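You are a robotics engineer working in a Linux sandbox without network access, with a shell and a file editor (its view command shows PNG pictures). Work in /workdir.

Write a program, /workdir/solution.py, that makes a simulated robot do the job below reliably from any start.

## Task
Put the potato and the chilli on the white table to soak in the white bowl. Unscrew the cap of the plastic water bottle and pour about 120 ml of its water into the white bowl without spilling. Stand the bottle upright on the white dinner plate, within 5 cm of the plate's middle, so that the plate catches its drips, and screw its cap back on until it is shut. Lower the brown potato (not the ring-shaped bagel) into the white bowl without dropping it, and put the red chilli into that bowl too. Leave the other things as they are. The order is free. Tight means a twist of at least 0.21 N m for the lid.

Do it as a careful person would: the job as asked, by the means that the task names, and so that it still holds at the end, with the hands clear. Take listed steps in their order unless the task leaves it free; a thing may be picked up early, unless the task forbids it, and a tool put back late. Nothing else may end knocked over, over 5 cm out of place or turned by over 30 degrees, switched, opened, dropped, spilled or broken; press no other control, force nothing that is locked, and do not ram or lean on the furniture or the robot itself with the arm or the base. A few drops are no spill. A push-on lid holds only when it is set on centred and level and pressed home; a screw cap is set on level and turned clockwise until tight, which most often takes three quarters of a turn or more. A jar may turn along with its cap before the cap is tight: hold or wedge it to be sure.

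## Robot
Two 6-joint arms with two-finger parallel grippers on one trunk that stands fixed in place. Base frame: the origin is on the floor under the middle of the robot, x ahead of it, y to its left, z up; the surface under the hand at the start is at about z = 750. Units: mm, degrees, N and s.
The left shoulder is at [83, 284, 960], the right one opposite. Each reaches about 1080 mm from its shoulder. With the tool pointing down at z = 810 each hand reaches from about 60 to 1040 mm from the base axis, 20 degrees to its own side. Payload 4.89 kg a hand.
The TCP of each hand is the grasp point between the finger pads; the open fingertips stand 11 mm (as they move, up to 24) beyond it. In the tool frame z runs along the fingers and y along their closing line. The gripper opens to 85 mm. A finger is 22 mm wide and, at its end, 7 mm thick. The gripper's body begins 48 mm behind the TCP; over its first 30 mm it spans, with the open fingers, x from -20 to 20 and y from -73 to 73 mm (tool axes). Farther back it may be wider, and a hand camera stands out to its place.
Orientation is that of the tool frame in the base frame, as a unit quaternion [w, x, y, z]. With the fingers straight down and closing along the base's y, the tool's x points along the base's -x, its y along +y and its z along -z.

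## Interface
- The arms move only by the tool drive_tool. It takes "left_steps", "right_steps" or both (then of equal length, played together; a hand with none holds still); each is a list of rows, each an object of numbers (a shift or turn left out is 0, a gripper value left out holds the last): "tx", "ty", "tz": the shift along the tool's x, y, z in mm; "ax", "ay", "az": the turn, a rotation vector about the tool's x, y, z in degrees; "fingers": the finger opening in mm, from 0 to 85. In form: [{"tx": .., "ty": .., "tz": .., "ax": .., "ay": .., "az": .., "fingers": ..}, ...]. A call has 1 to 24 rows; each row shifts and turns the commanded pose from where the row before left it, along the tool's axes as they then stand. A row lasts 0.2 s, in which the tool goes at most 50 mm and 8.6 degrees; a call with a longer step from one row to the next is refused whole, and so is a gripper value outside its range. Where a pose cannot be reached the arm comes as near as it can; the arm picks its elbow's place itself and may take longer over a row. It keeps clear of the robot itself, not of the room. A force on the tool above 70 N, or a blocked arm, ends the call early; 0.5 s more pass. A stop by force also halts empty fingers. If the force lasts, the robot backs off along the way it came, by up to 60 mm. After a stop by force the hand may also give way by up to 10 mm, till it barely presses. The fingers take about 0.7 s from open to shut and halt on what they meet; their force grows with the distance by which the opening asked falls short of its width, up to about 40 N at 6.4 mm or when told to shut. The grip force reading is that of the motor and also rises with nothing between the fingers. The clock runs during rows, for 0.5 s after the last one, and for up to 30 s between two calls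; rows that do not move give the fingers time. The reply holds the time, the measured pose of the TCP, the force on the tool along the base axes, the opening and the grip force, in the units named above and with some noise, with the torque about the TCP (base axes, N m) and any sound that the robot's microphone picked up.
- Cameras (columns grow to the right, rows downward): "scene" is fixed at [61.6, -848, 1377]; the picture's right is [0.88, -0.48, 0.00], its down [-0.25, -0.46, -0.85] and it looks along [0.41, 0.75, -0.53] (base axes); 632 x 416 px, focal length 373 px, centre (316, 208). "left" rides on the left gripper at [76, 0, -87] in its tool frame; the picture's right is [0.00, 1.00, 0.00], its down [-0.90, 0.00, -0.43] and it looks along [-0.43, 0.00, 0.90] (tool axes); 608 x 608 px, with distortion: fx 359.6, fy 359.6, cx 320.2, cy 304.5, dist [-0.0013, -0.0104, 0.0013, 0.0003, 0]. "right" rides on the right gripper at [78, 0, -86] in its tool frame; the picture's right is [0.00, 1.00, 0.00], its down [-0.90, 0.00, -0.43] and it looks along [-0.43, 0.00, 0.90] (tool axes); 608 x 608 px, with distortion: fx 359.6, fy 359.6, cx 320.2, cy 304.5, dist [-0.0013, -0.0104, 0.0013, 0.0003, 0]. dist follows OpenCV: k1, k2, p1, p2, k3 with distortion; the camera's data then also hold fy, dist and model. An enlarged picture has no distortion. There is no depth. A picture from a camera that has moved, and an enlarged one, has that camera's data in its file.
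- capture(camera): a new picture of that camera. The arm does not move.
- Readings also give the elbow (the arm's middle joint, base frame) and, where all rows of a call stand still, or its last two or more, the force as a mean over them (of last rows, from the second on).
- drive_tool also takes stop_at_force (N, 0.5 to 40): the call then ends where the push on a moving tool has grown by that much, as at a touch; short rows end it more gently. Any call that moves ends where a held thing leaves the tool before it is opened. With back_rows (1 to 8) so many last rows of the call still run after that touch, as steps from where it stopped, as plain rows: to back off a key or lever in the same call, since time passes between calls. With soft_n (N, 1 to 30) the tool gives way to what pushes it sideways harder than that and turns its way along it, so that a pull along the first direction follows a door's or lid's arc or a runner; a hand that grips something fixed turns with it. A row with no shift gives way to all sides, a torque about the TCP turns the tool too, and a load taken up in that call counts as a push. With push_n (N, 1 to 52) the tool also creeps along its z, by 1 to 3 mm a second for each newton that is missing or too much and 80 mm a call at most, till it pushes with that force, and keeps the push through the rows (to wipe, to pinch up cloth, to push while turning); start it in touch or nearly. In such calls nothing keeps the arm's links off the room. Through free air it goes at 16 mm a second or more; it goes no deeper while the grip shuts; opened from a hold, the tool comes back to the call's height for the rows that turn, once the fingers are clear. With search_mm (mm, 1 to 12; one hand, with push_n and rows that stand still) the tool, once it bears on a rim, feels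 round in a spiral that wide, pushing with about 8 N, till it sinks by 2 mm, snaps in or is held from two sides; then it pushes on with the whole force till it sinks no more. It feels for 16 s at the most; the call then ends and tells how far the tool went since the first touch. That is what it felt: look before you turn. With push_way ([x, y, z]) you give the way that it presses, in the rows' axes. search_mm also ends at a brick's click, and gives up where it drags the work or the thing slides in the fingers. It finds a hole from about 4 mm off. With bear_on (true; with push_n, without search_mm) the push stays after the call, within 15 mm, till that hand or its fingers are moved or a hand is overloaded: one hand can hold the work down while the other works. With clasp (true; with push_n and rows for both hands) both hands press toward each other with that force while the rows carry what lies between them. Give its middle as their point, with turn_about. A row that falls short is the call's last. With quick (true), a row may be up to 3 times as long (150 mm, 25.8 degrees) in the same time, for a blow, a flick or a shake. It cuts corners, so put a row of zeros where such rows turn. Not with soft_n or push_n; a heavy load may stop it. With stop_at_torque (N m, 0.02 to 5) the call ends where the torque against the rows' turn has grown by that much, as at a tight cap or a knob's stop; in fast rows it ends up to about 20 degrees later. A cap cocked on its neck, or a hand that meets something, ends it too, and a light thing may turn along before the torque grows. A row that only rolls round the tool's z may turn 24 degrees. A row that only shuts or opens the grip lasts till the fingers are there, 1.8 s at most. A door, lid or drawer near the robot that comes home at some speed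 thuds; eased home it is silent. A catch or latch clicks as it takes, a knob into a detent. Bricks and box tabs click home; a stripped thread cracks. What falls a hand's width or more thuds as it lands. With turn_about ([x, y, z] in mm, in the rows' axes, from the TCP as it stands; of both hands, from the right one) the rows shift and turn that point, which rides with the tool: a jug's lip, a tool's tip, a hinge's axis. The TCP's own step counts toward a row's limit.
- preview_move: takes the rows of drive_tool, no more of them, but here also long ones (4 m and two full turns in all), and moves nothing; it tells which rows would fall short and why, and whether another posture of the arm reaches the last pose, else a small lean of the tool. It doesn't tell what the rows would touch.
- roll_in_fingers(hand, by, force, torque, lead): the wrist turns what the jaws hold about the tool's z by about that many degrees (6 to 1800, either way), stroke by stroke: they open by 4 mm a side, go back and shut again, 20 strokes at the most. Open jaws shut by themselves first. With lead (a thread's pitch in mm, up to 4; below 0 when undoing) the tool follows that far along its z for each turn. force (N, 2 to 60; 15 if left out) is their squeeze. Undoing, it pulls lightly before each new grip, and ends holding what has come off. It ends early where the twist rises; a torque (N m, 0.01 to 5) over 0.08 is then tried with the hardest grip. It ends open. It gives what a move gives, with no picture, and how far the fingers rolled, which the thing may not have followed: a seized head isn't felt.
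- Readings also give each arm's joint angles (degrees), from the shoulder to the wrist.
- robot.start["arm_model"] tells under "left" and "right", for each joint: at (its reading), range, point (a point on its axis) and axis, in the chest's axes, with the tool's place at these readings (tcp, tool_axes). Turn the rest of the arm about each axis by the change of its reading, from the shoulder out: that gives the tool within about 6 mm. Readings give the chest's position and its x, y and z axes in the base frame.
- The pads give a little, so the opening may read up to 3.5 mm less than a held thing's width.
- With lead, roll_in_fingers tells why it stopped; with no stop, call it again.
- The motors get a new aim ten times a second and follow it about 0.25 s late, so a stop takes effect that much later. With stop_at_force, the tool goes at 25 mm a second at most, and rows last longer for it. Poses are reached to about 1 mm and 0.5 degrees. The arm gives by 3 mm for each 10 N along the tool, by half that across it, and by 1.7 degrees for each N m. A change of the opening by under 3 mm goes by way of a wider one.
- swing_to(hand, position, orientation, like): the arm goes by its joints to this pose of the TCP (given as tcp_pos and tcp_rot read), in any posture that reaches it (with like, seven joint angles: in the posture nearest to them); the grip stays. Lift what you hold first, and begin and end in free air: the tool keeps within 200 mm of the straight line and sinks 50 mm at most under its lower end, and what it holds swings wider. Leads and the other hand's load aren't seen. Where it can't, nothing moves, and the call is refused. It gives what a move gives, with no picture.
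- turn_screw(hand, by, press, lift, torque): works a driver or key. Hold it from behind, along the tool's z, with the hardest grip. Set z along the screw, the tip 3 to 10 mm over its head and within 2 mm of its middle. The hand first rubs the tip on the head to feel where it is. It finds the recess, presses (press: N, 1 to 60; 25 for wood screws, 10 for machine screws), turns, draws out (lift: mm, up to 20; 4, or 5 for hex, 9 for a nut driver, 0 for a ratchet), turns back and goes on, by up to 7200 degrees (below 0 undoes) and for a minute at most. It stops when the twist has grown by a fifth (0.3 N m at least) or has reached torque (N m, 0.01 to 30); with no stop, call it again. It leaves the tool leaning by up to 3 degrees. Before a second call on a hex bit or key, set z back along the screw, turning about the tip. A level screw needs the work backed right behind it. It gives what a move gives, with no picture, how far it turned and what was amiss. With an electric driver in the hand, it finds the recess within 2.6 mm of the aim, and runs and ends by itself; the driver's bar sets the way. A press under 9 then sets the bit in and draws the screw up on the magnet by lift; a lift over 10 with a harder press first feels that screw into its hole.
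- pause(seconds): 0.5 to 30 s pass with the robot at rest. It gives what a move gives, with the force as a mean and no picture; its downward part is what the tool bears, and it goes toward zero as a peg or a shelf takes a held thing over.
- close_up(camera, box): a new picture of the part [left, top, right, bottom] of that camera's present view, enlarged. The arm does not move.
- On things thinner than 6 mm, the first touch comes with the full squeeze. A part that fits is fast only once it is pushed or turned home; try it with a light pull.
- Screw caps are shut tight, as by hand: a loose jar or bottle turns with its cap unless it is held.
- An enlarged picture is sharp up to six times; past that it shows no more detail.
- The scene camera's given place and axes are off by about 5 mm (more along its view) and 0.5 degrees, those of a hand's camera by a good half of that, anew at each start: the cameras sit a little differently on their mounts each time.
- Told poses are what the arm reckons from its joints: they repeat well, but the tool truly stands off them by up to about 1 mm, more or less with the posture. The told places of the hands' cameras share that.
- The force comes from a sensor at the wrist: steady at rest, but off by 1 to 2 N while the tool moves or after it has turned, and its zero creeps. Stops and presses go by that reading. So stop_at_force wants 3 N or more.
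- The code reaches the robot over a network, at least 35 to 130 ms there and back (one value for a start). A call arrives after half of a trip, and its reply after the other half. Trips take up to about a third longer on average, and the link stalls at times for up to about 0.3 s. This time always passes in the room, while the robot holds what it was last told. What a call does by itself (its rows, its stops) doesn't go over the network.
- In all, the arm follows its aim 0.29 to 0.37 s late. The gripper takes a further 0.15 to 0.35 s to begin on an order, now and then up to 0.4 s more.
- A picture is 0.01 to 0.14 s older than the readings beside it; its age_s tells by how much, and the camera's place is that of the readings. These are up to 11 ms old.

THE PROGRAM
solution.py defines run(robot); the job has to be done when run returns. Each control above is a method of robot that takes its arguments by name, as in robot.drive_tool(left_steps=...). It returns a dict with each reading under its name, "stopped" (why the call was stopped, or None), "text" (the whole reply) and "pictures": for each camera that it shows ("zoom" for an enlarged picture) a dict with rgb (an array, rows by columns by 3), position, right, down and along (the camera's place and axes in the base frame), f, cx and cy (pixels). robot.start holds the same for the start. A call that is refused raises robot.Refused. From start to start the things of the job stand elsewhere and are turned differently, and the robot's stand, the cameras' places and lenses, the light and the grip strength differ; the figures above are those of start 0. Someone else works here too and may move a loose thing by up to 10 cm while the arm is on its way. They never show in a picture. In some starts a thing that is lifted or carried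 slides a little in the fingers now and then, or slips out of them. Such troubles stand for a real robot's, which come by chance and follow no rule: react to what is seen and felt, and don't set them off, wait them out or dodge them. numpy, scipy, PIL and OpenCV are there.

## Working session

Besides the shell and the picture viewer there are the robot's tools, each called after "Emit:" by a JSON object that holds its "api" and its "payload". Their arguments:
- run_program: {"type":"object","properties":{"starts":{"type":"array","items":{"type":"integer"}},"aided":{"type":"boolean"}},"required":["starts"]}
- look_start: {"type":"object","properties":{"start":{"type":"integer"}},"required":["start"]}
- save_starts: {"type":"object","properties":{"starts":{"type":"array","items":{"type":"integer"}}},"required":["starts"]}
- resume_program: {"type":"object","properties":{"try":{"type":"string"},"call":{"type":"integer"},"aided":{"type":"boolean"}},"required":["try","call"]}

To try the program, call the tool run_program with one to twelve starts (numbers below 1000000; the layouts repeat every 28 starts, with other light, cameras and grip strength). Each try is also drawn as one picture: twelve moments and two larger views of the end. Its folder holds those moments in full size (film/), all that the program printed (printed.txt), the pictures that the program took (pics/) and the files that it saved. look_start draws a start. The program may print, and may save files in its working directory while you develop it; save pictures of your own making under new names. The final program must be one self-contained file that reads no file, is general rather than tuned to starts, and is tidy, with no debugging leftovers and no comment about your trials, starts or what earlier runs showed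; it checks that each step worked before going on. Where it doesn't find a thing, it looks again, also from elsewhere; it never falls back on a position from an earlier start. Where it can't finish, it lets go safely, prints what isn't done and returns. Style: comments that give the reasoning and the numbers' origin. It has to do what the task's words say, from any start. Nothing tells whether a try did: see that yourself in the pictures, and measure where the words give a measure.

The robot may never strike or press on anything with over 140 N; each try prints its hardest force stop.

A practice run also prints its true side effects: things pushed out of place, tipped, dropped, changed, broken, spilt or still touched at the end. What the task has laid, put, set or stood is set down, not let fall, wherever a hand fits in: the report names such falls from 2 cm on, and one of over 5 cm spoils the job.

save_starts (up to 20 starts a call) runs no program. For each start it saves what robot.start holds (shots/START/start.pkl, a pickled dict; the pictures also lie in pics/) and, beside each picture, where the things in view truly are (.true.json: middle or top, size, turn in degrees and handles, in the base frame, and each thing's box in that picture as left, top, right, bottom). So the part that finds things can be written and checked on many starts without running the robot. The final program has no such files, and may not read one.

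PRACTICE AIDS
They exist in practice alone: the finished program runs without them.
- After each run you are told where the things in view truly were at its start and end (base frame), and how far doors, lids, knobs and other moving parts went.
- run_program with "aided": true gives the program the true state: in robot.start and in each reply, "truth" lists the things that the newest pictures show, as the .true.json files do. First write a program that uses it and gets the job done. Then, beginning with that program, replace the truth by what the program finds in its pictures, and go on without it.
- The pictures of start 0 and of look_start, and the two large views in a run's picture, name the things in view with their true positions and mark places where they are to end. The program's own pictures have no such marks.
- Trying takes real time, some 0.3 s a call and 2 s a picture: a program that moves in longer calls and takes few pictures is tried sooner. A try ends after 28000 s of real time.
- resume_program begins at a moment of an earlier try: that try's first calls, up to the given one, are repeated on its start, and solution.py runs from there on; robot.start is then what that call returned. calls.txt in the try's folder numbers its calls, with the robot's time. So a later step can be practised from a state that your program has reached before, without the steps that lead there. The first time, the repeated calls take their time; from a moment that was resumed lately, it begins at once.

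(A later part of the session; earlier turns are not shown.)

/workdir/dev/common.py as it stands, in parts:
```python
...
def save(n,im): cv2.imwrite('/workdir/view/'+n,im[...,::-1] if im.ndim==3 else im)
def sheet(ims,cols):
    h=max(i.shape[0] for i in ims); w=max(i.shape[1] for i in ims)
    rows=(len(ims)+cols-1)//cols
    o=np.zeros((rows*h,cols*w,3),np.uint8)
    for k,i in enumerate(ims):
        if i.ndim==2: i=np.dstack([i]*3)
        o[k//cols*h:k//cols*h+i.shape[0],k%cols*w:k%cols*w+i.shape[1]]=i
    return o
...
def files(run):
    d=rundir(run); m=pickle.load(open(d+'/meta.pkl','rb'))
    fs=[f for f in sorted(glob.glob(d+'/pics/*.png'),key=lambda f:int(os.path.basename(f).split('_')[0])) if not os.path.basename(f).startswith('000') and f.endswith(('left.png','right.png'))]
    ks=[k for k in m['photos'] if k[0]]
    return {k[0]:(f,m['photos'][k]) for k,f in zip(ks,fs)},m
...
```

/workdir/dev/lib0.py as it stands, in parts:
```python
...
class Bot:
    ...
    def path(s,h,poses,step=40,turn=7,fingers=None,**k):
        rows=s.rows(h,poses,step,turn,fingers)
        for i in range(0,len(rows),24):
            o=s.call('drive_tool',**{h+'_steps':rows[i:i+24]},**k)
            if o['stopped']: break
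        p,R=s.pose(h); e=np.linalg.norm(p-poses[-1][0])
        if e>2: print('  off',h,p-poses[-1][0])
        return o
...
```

Emit:
{"api": "run_program", "payload": {"starts": [5600,5601,5603,5606,5609,5612,5614,5615,5617,5618,5620,5621]}}

```text
start 5600: the program ran to its end; ended at 332 s after 156 calls; force stops 0; side effects: none; picture: runs/016_start5600/film.png
truly, at the start (base frame, mm): still water bottle middle [357.0, 205.0, 856.0], turned -78.0 degrees; cereal bowl middle [453.0, 35.0, 784.0], turned -34.0 degrees; dinner plate middle [436.0, -365.0, 762.0], turned 175.0 degrees; potato middle [686.0, 133.0, 774.0], turned 163.0 degrees; chilli middle [1008.0, 22.0, 759.0], turned 137.0 degrees; lid middle [357.0, 205.0, 960.0], turned -78.0 degrees
truly, at the end (base frame, mm): still water bottle middle [438.0, -365.0, 863.0], turned 166.0 degrees; cereal bowl middle [454.0, 36.0, 784.0], turned -34.0 degrees; dinner plate middle [436.0, -365.0, 762.0], turned 175.0 degrees; potato middle [453.0, 25.0, 782.0], turned 164.0 degrees; chilli middle [451.0, 65.0, 789.0], turned 176.0 degrees; lid middle [438.0, -365.0, 966.0], turned -135.0 degrees
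truly, parts that move: laptop lid turns from 0 (shut) to 125 (open) degrees: 108.1 at the start, 108.1 to 108.1 on the way, 108.1 at the end; laptop power button slides from 0 (shut) to 2 (open) mm: -0 at the start, -0 to -0 on the way, -0 at the end; clamp release lever turns from 0 (shut) to 20 (open) degrees: -0 at the start, -0 to -0 on the way, -0 at the end
About 114 ml of water are in the bowl.

start 5601: the program ran to its end; ended at 290 s after 141 calls; force stops 0; side effects: none; picture: runs/016_start5601/film.png
truly, at the start (base frame, mm): still water bottle middle [238.0, 243.0, 856.0], turned -106.0 degrees; cereal bowl middle [281.0, -67.0, 784.0], turned -141.0 degrees; dinner plate middle [339.0, -336.0, 762.0], turned 176.0 degrees; potato middle [699.0, 202.0, 774.0], turned -143.0 degrees; chilli middle [862.0, 26.0, 759.0], turned 174.0 degrees; cross screwdriver middle [560.0, 510.0, 765.0], turned 8.0 degrees; long usb cable middle [788.0, 420.0, 752.0]; wide usb plug middle [496.0, 338.0, 753.0], turned -140.0 degrees; laptop power button middle [620.0, 629.0, 759.0], slid to -0.0 (shut 0.0, open 2.0); tape wad middle [895.0, 408.0, 754.0], turned -30.0 degrees; laptop lid middle [688.0, 795.0, 871.0], turned to 108.1 degrees (shut 0.0, open 125.0)
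truly, at the end (base frame, mm): still water bottle middle [334.0, -322.0, 863.0], turned -86.0 degrees; cereal bowl middle [282.0, -67.0, 784.0], turned -141.0 degrees; dinner plate middle [339.0, -336.0, 762.0], turned 176.0 degrees; potato middle [291.0, -71.0, 783.0], turned -143.0 degrees; chilli middle [271.0, -42.0, 786.0], turned -161.0 degrees; lid middle [334.0, -322.0, 966.0], turned -26.0 degrees; laptop lid middle [688.0, 795.0, 871.0], turned to 108.1 degrees (shut 0.0, open 125.0); cross screwdriver middle [560.0, 510.0, 765.0], turned 8.0 degrees; laptop middle [543.0, 795.0, 758.0], turned -90.0 degrees; pencil middle [786.0, 670.0, 754.0], turned -24.0 degrees
truly, parts that move: laptop power button slides from 0 (shut) to 2 (open) mm: -0 at the start, -0 to -0 on the way, -0 at the end; laptop lid turns from 0 (shut) to 125 (open) degrees: 108.1 at the start, 108.1 to 108.1 on the way, 108.1 at the end
About 116 ml of water are in the bowl.

start 5603: the program ran to its end; ended at 309 s after 142 calls; force stops 0; side effects: none; picture: runs/016_start5603/film.png
truly, at the start (base frame, mm): still water bottle middle [271.0, 245.0, 856.0], turned 65.0 degrees; cereal bowl middle [407.0, 56.0, 784.0], turned -10.0 degrees; dinner plate middle [353.0, -229.0, 762.0], turned -4.0 degrees; potato middle [511.0, 268.0, 774.0], turned -60.0 degrees; chilli middle [791.0, 175.0, 759.0], turned 180.0 degrees; lid middle [271.0, 245.0, 960.0], turned 65.0 degrees; wide usb plug middle [496.0, 438.0, 753.0], turned -140.0 degrees; cross screwdriver middle [560.0, 610.0, 765.0], turned 8.0 degrees; banana middle [695.0, -8.0, 766.0]; long usb cable middle [788.0, 520.0, 752.0]; laptop power button middle [620.0, 729.0, 759.0],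 slid to -0.0 (shut 0.0, open 2.0); raisin bagel middle [660.0, 193.0, 769.0]; takeout bowl middle [769.0, -142.0, 785.0], turned 0.0 degrees
truly, at the end (base frame, mm): still water bottle middle [353.0, -230.0, 863.0], turned 65.0 degrees; cereal bowl middle [409.0, 60.0, 784.0], turned -8.0 degrees; dinner plate middle [353.0, -229.0, 762.0], turned -4.0 degrees; potato middle [400.0, 56.0, 782.0], turned -98.0 degrees; chilli middle [438.0, 55.0, 787.0], turned 78.0 degrees; apple middle [670.0, -490.0, 783.0], turned 30.0 degrees; masking tape middle [510.0, -710.0, 762.0], turned 0.0 degrees; carrot middle [540.0, -550.0, 766.0], turned 75.0 degrees; hex key middle [640.0, -720.0, 752.0], turned 85.0 degrees; onion middle [780.0, -450.0, 789.0], turned 10.0 degrees
truly, parts that move: laptop power button slides from 0 (shut) to 2 (open) mm: -0 at the start, -0 to -0 on the way, -0 at the end
About 121 ml of water are in the bowl.

start 5606: the program ran to its end; ended at 307 s after 148 calls; force stops 0; side effects: none; picture: runs/016_start5606/film.png
truly, at the start (base frame, mm): still water bottle middle [482.0, 413.0, 856.0], turned -44.0 degrees; cereal bowl middle [492.0, 256.0, 784.0], turned 68.0 degrees; dinner plate middle [555.0, -259.0, 762.0], turned 135.0 degrees; potato middle [848.0, 337.0, 774.0], turned -40.0 degrees; chilli middle [1013.0, 185.0, 759.0], turned 22.0 degrees; lid middle [482.0, 413.0, 960.0], turned -44.0 degrees; wide usb plug middle [696.0, 438.0, 753.0], turned -140.0 degrees; cross screwdriver middle [760.0, 610.0, 765.0], turned 8.0 degrees
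truly, at the end (base frame, mm): still water bottle middle [555.0, -258.0, 863.0], turned -115.0 degrees; cereal bowl middle [491.0, 255.0, 784.0], turned 68.0 degrees; dinner plate middle [555.0, -259.0, 762.0], turned 135.0 degrees; potato middle [493.0, 244.0, 782.0], turned -1.0 degrees; chilli middle [485.0, 283.0, 787.0], turned -171.0 degrees; lid middle [555.0, -258.0, 966.0], turned -57.0 degrees; wide usb plug middle [696.0, 438.0, 753.0], turned -140.0 degrees
truly, parts that move: clamp jaw slides from -27 (shut) to 30 (open) mm: -0.8 at the start, -0.8 to -0.8 on the way, -0.8 at the end; clamp release lever turns from 0 (shut) to 20 (open) degrees: -0 at the start, -0 to -0 on the way, -0 at the end
About 119 ml of water are in the bowl.

start 5609: the program ran to its end; ended at 319 s after 154 calls; force stops 0; side effects: none; picture: runs/016_start5609/film.png
truly, at the start (base frame, mm): still water bottle middle [735.0, -156.0, 856.0], turned -134.0 degrees; cereal bowl middle [810.0, 20.0, 784.0], turned 76.0 degrees; dinner plate middle [900.0, 297.0, 762.0], turned 90.0 degrees; potato middle [919.0, -279.0, 774.0], turned -91.0 degrees; chilli middle [419.0, 146.0, 759.0], turned -158.0 degrees; lid middle [735.0, -156.0, 960.0], turned -134.0 degrees; banana middle [555.0, 158.0, 766.0]; takeout bowl middle [481.0, 292.0, 785.0], turned 180.0 degrees; raisin bagel middle [590.0, -43.0, 769.0]
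truly, at the end (base frame, mm): still water bottle middle [902.0, 293.0, 863.0], turned -105.0 degrees; cereal bowl middle [809.0, 20.0, 784.0], turned 76.0 degrees; dinner plate middle [900.0, 297.0, 762.0], turned 90.0 degrees; potato middle [809.0, 31.0, 783.0], turned -31.0 degrees; chilli middle [794.0, -19.0, 793.0], turned -50.0 degrees; lid middle [902.0, 293.0, 966.0], turned -47.0 degrees
truly, parts that move: laptop power button slides from 0 (shut) to 2 (open) mm: -0 at the start, -0 to -0 on the way, -0 at the end; laptop lid turns from 0 (shut) to 125 (open) degrees: 108.1 at the start, 108.1 to 108.1 on the way, 108.1 at the end; clamp jaw slides from -27 (shut) to 30 (open) mm: -0.8 at the start, -0.8 to -0.8 on the way, -0.8 at the end; clamp release lever turns from 0 (shut) to 20 (open) degrees: -0 at the start, -0 to -0 on the way, -0 at the end
About 114 ml of water are in the bowl.

start 5612: the program ran to its end; ended at 322 s after 154 calls; force stops 0; side effects: none; picture: runs/016_start5612/film.png
truly, at the start (base frame, mm): still water bottle middle [429.0, 426.0, 856.0], turned -11.0 degrees; cereal bowl middle [635.0, -16.0, 784.0], turned 138.0 degrees; dinner plate middle [666.0, -296.0, 762.0], turned -87.0 degrees; potato middle [627.0, 195.0, 774.0], turned 49.0 degrees; chilli middle [960.0, 220.0, 759.0], turned 67.0 degrees; lid middle [429.0, 426.0, 960.0], turned -11.0 degrees; wide usb plug middle [696.0, 388.0, 753.0], turned -140.0 degrees
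truly, at the end (base frame, mm): still water bottle middle [661.0, -295.0, 863.0], turned -99.0 degrees; cereal bowl middle [636.0, -19.0, 784.0], turned 138.0 degrees; dinner plate middle [666.0, -296.0, 762.0], turned -86.0 degrees; potato middle [643.0, -32.0, 783.0], turned 10.0 degrees; chilli middle [632.0, 8.0, 787.0], turned -173.0 degrees; lid middle [661.0, -295.0, 966.0], turned -41.0 degrees
About 128 ml of water are in the bowl.

start 5614: the program ran to its end; ended at 303 s after 145 calls; force stops 0; side effects: none; picture: runs/016_start5614/film.png
truly, at the start (base frame, mm): still water bottle middle [586.0, 6.0, 856.0], turned -92.0 degrees; cereal bowl middle [737.0, 4.0, 784.0], turned 59.0 degrees; dinner plate middle [644.0, -292.0, 762.0], turned 75.0 degrees; potato middle [881.0, 264.0, 774.0], turned 107.0 degrees; chilli middle [1024.0, 190.0, 759.0], turned -145.0 degrees; lid middle [586.0, 6.0, 960.0], turned -92.0 degrees; wide usb plug middle [746.0, 388.0, 753.0], turned -140.0 degrees
truly, at the end (base frame, mm): still water bottle middle [642.0, -291.0, 863.0], turned -132.0 degrees; cereal bowl middle [736.0, 4.0, 784.0], turned 59.0 degrees; dinner plate middle [644.0, -292.0, 762.0], turned 75.0 degrees; potato middle [732.0, 18.0, 784.0], turned 58.0 degrees; chilli middle [773.0, 5.0, 789.0], turned 47.0 degrees; lid middle [642.0, -291.0, 966.0], turned -71.0 degrees; cross screwdriver middle [810.0, 560.0, 765.0], turned 8.0 degrees
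About 120 ml of water are in the bowl.

start 5615: the program ran to its end; ended at 324 s after 152 calls; force stops 0; side effects: none; picture: runs/016_start5615/film.png
truly, at the start (base frame, mm): still water bottle middle [394.0, -76.0, 856.0], turned -155.0 degrees; cereal bowl middle [437.0, 99.0, 784.0], turned -124.0 degrees; dinner plate middle [581.0, -374.0, 762.0], turned 88.0 degrees; potato middle [518.0, 328.0, 774.0], turned 171.0 degrees; chilli middle [988.0, -54.0, 759.0], turned 34.0 degrees; lid middle [394.0, -76.0, 960.0], turned -155.0 degrees; wide usb plug middle [646.0, 288.0, 753.0], turned -140.0 degrees; raisin bagel middle [810.0, 43.0, 769.0]
truly, at the end (base frame, mm): still water bottle middle [580.0, -373.0, 863.0], turned 177.0 degrees; cereal bowl middle [436.0, 99.0, 784.0], turned -124.0 degrees; dinner plate middle [581.0, -374.0, 762.0], turned 88.0 degrees; potato middle [427.0, 96.0, 782.0], turned 109.0 degrees; chilli middle [464.0, 104.0, 787.0], turned 96.0 degrees; lid middle [580.0, -373.0, 966.0], turned -135.0 degrees; wide usb plug middle [646.0, 288.0, 753.0], turned -140.0 degrees; cross screwdriver middle [710.0, 460.0, 765.0], turned 8.0 degrees
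About 120 ml of water are in the bowl.

start 5617: the program ran to its end; ended at 317 s after 146 calls; force stops 0; side effects: none; picture: runs/016_start5617/film.png
truly, at the start (base frame, mm): still water bottle middle [702.0, 302.0, 856.0], turned 2.0 degrees; cereal bowl middle [586.0, 107.0, 784.0], turned 120.0 degrees; dinner plate middle [793.0, -335.0, 762.0], turned 105.0 degrees; potato middle [1043.0, 211.0, 774.0], turned 1.0 degrees; chilli middle [827.0, 72.0, 759.0], turned 132.0 degrees; lid middle [702.0, 302.0, 960.0], turned 2.0 degrees; wide usb plug middle [796.0, 338.0, 753.0], turned -140.0 degrees
truly, at the end (base frame, mm): still water bottle middle [781.0, -323.0, 863.0], turned -58.0 degrees; cereal bowl middle [586.0, 107.0, 784.0], turned 120.0 degrees; dinner plate middle [793.0, -335.0, 762.0], turned 105.0 degrees; potato middle [576.0, 112.0, 783.0], turned 22.0 degrees; chilli middle [605.0, 86.0, 788.0], turned 35.0 degrees; lid middle [781.0, -323.0, 966.0], turned 3.0 degrees
truly, parts that move: laptop power button slides from 0 (shut) to 2 (open) mm: -0 at the start, -0 to -0 on the way, -0 at the end
About 115 ml of water are in the bowl.

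start 5618: the program ran to its end; ended at 292 s after 147 calls; force stops 0; side effects: none; picture: runs/016_start5618/film.png
truly, at the start (base frame, mm): still water bottle middle [539.0, 395.0, 856.0], turned 73.0 degrees; cereal bowl middle [504.0, 35.0, 784.0], turned 156.0 degrees; dinner plate middle [642.0, -304.0, 762.0], turned -64.0 degrees; potato middle [802.0, 207.0, 774.0], turned 176.0 degrees; chilli middle [725.0, 93.0, 759.0], turned 124.0 degrees; lid middle [539.0, 395.0, 960.0], turned 73.0 degrees; cross screwdriver middle [810.0, 560.0, 765.0], turned 8.0 degrees; wide usb plug middle [746.0, 388.0, 753.0], turned -140.0 degrees
truly, at the end (base frame, mm): still water bottle middle [641.0, -302.0, 863.0], turned 5.0 degrees; cereal bowl middle [505.0, 37.0, 784.0], turned 158.0 degrees; dinner plate middle [642.0, -304.0, 762.0], turned -63.0 degrees; potato middle [505.0, 26.0, 782.0], turned 175.0 degrees; chilli middle [513.0, 63.0, 787.0], turned 163.0 degrees; lid middle [641.0, -302.0, 966.0], turned 64.0 degrees; wide usb plug middle [746.0, 388.0, 753.0], turned -140.0 degrees
truly, parts that move: laptop power button slides from 0 (shut) to 2 (open) mm: -0 at the start, -0 to -0 on the way, -0 at the end
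About 118 ml of water are in the bowl.

start 5620: the program ran to its end; ended at 325 s after 144 calls; force stops 0; side effects: none; picture: runs/016_start5620/film.png
truly, at the start (base frame, mm): still water bottle middle [579.0, 137.0, 856.0], turned 59.0 degrees; cereal bowl middle [411.0, -8.0, 784.0], turned 42.0 degrees; dinner plate middle [495.0, -364.0, 762.0], turned -142.0 degrees; potato middle [559.0, 323.0, 774.0], turned 124.0 degrees; chilli middle [965.0, 4.0, 759.0], turned 7.0 degrees; lid middle [579.0, 137.0, 960.0], turned 59.0 degrees; wide usb plug middle [646.0, 288.0, 753.0], turned -140.0 degrees
truly, at the end (base frame, mm): still water bottle middle [495.0, -364.0, 863.0], turned 9.0 degrees; cereal bowl middle [410.0, -7.0, 784.0], turned 43.0 degrees; dinner plate middle [495.0, -364.0, 762.0], turned -142.0 degrees; potato middle [406.0, -1.0, 782.0], turned 41.0 degrees; chilli middle [425.0, -32.0, 787.0], turned 27.0 degrees; lid middle [495.0, -364.0, 966.0], turned 68.0 degrees
About 115 ml of water are in the bowl.

start 5621: the program ran to its end; ended at 321 s after 155 calls; force stops 0; side effects: none; picture: runs/016_start5621/film.png
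truly, at the start (base frame, mm): still water bottle middle [485.0, 236.0, 856.0], turned 139.0 degrees; cereal bowl middle [595.0, 29.0, 784.0], turned 92.0 degrees; dinner plate middle [619.0, -313.0, 762.0], turned 20.0 degrees; potato middle [696.0, 300.0, 774.0], turned 4.0 degrees; chilli middle [788.0, 188.0, 759.0], turned 153.0 degrees; lid middle [485.0, 236.0, 960.0], turned 139.0 degrees
truly, at the end (base frame, mm): still water bottle middle [622.0, -310.0, 863.0], turned 81.0 degrees; cereal bowl middle [596.0, 28.0, 784.0], turned 91.0 degrees; dinner plate middle [619.0, -313.0, 762.0], turned 20.0 degrees; potato middle [606.0, 14.0, 784.0], turned 13.0 degrees; chilli middle [588.0, 52.0, 786.0], turned -164.0 degrees; lid middle [622.0, -310.0, 966.0], turned 139.0 degrees; cross screwdriver middle [810.0, 560.0, 765.0], turned 8.0 degrees
About 128 ml of water are in the bowl.
```

```bash
cd /workdir && grep -n -B6 -A3 roll_in runs/016_start5615/calls.txt | tail -11 | cut -d- -f2-; for d in runs/016*; do echo -n "$(grep -B1 roll_in $d/calls.txt | tail -2 | awk '{printf "%s ",$2}') | "; done; echo; grep -h "roll_.*540" runs/012_start235/log.txt | cut -c1-600; python - <<'EOF'
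import sys; sys.path.insert(0,'dev')
from common import *
ims=[]
for d in sorted(glob.glob('/workdir/runs/016*')):
    f=sorted(glob.glob(d+'/pics/*.png'),key=lambda f:int(os.path.basename(f).split('_')[0]))[-1]
    im=cv2.imread(f)[60:480,110:530,::-1]; im=cv2.resize(im,(300,300)).copy(); cv2.putText(im,d[-4:],(3,16),0,.55,(255,0,0),2); ims.append(im)
save('s.png',sheet(ims,4))
EOF
```

```text
-
77 150.7 s capture
78 156.4 s drive_tool
79 158.4 s drive_tool
80 160.6 s drive_tool
81 165.2 s drive_tool
82 170.3 s drive_tool
83:83 185.7 s roll_in_fingers
84 187.5 s drive_tool
85 187.5 s capture
86 192.2 s drive_tool
167.8 183.2  | 174.9 189.9  | 188.2 203.5  | 185.1 200.3  | 176.2 191.5  | 171.3 186.0  | 184.0 199.5  | 170.3 185.7  | 192.2 207.3  | 179.2 194.5  | 197.9 213.2  | 172.1 187.3  | 
   #93 roll_ r t210 w1135 p[ 753.7 -197.8  985.3] F[ 0.5  0.  -0.5] g47.3/0.0 {'by': 540, 'force': 30, 'torque': 0.4, 'lead': 3.0} STOP the twist at the wrist rose to the torque asked for ['fingers rolled: 39.0', 'strokes: 2']
```

View /workdir/view/s.png

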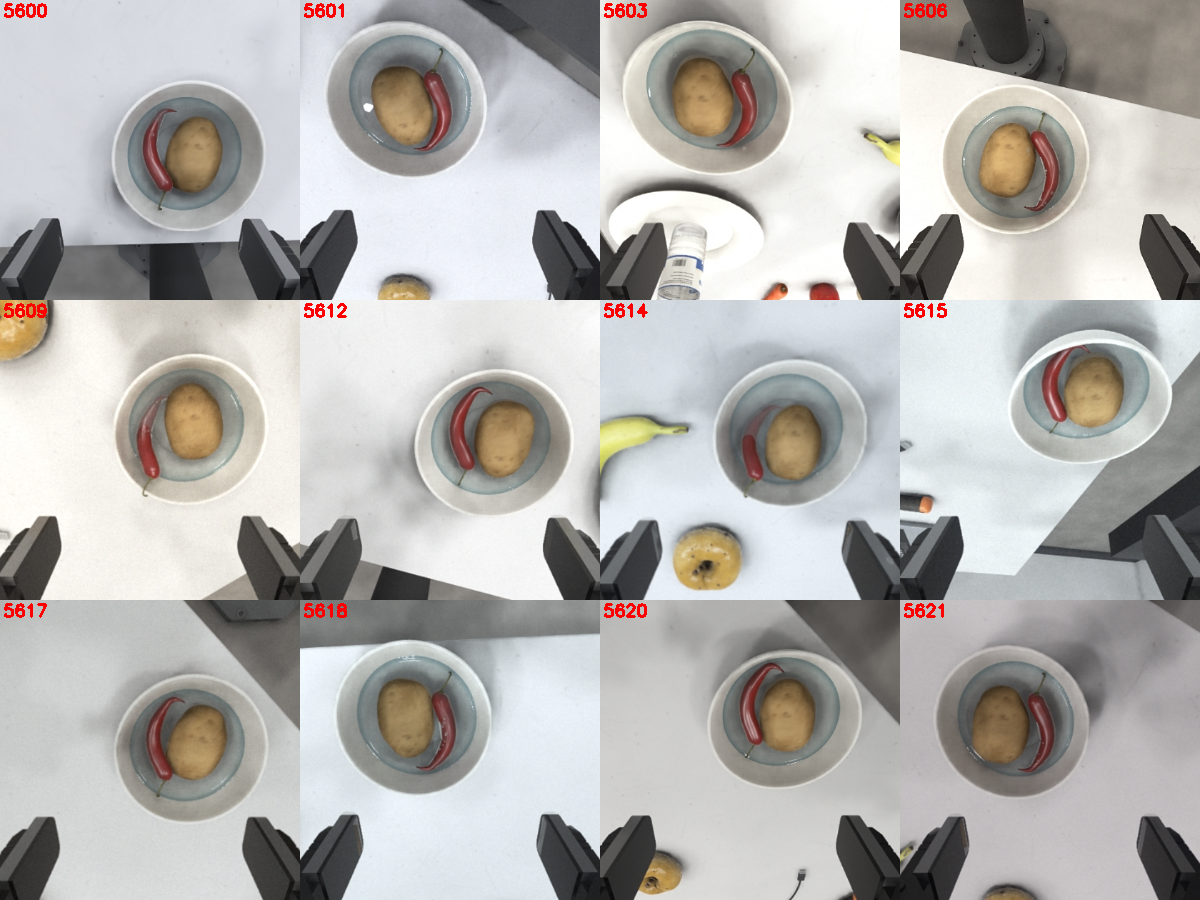

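```bash
cd /workdir; ls; cat dev/build.sh; wc solution.py; md5sum solution.py; ls tries 2>/dev/null | tail -20
```

```text
dev
pics
runs
shots
solution.py
start0
view
#!/bin/bash
cd /workdir/dev; cat src/*.py > sol.py
if [ "$1" = final ]; then cp sol.py ../solution.py; elif [ -n "$1" ]; then cat sol.py devlog.py "$@" > ../solution.py; fi
  2120  12097 103739 solution.py
40e8a67f9097f639a62a79829e1d47b6  solution.py
```

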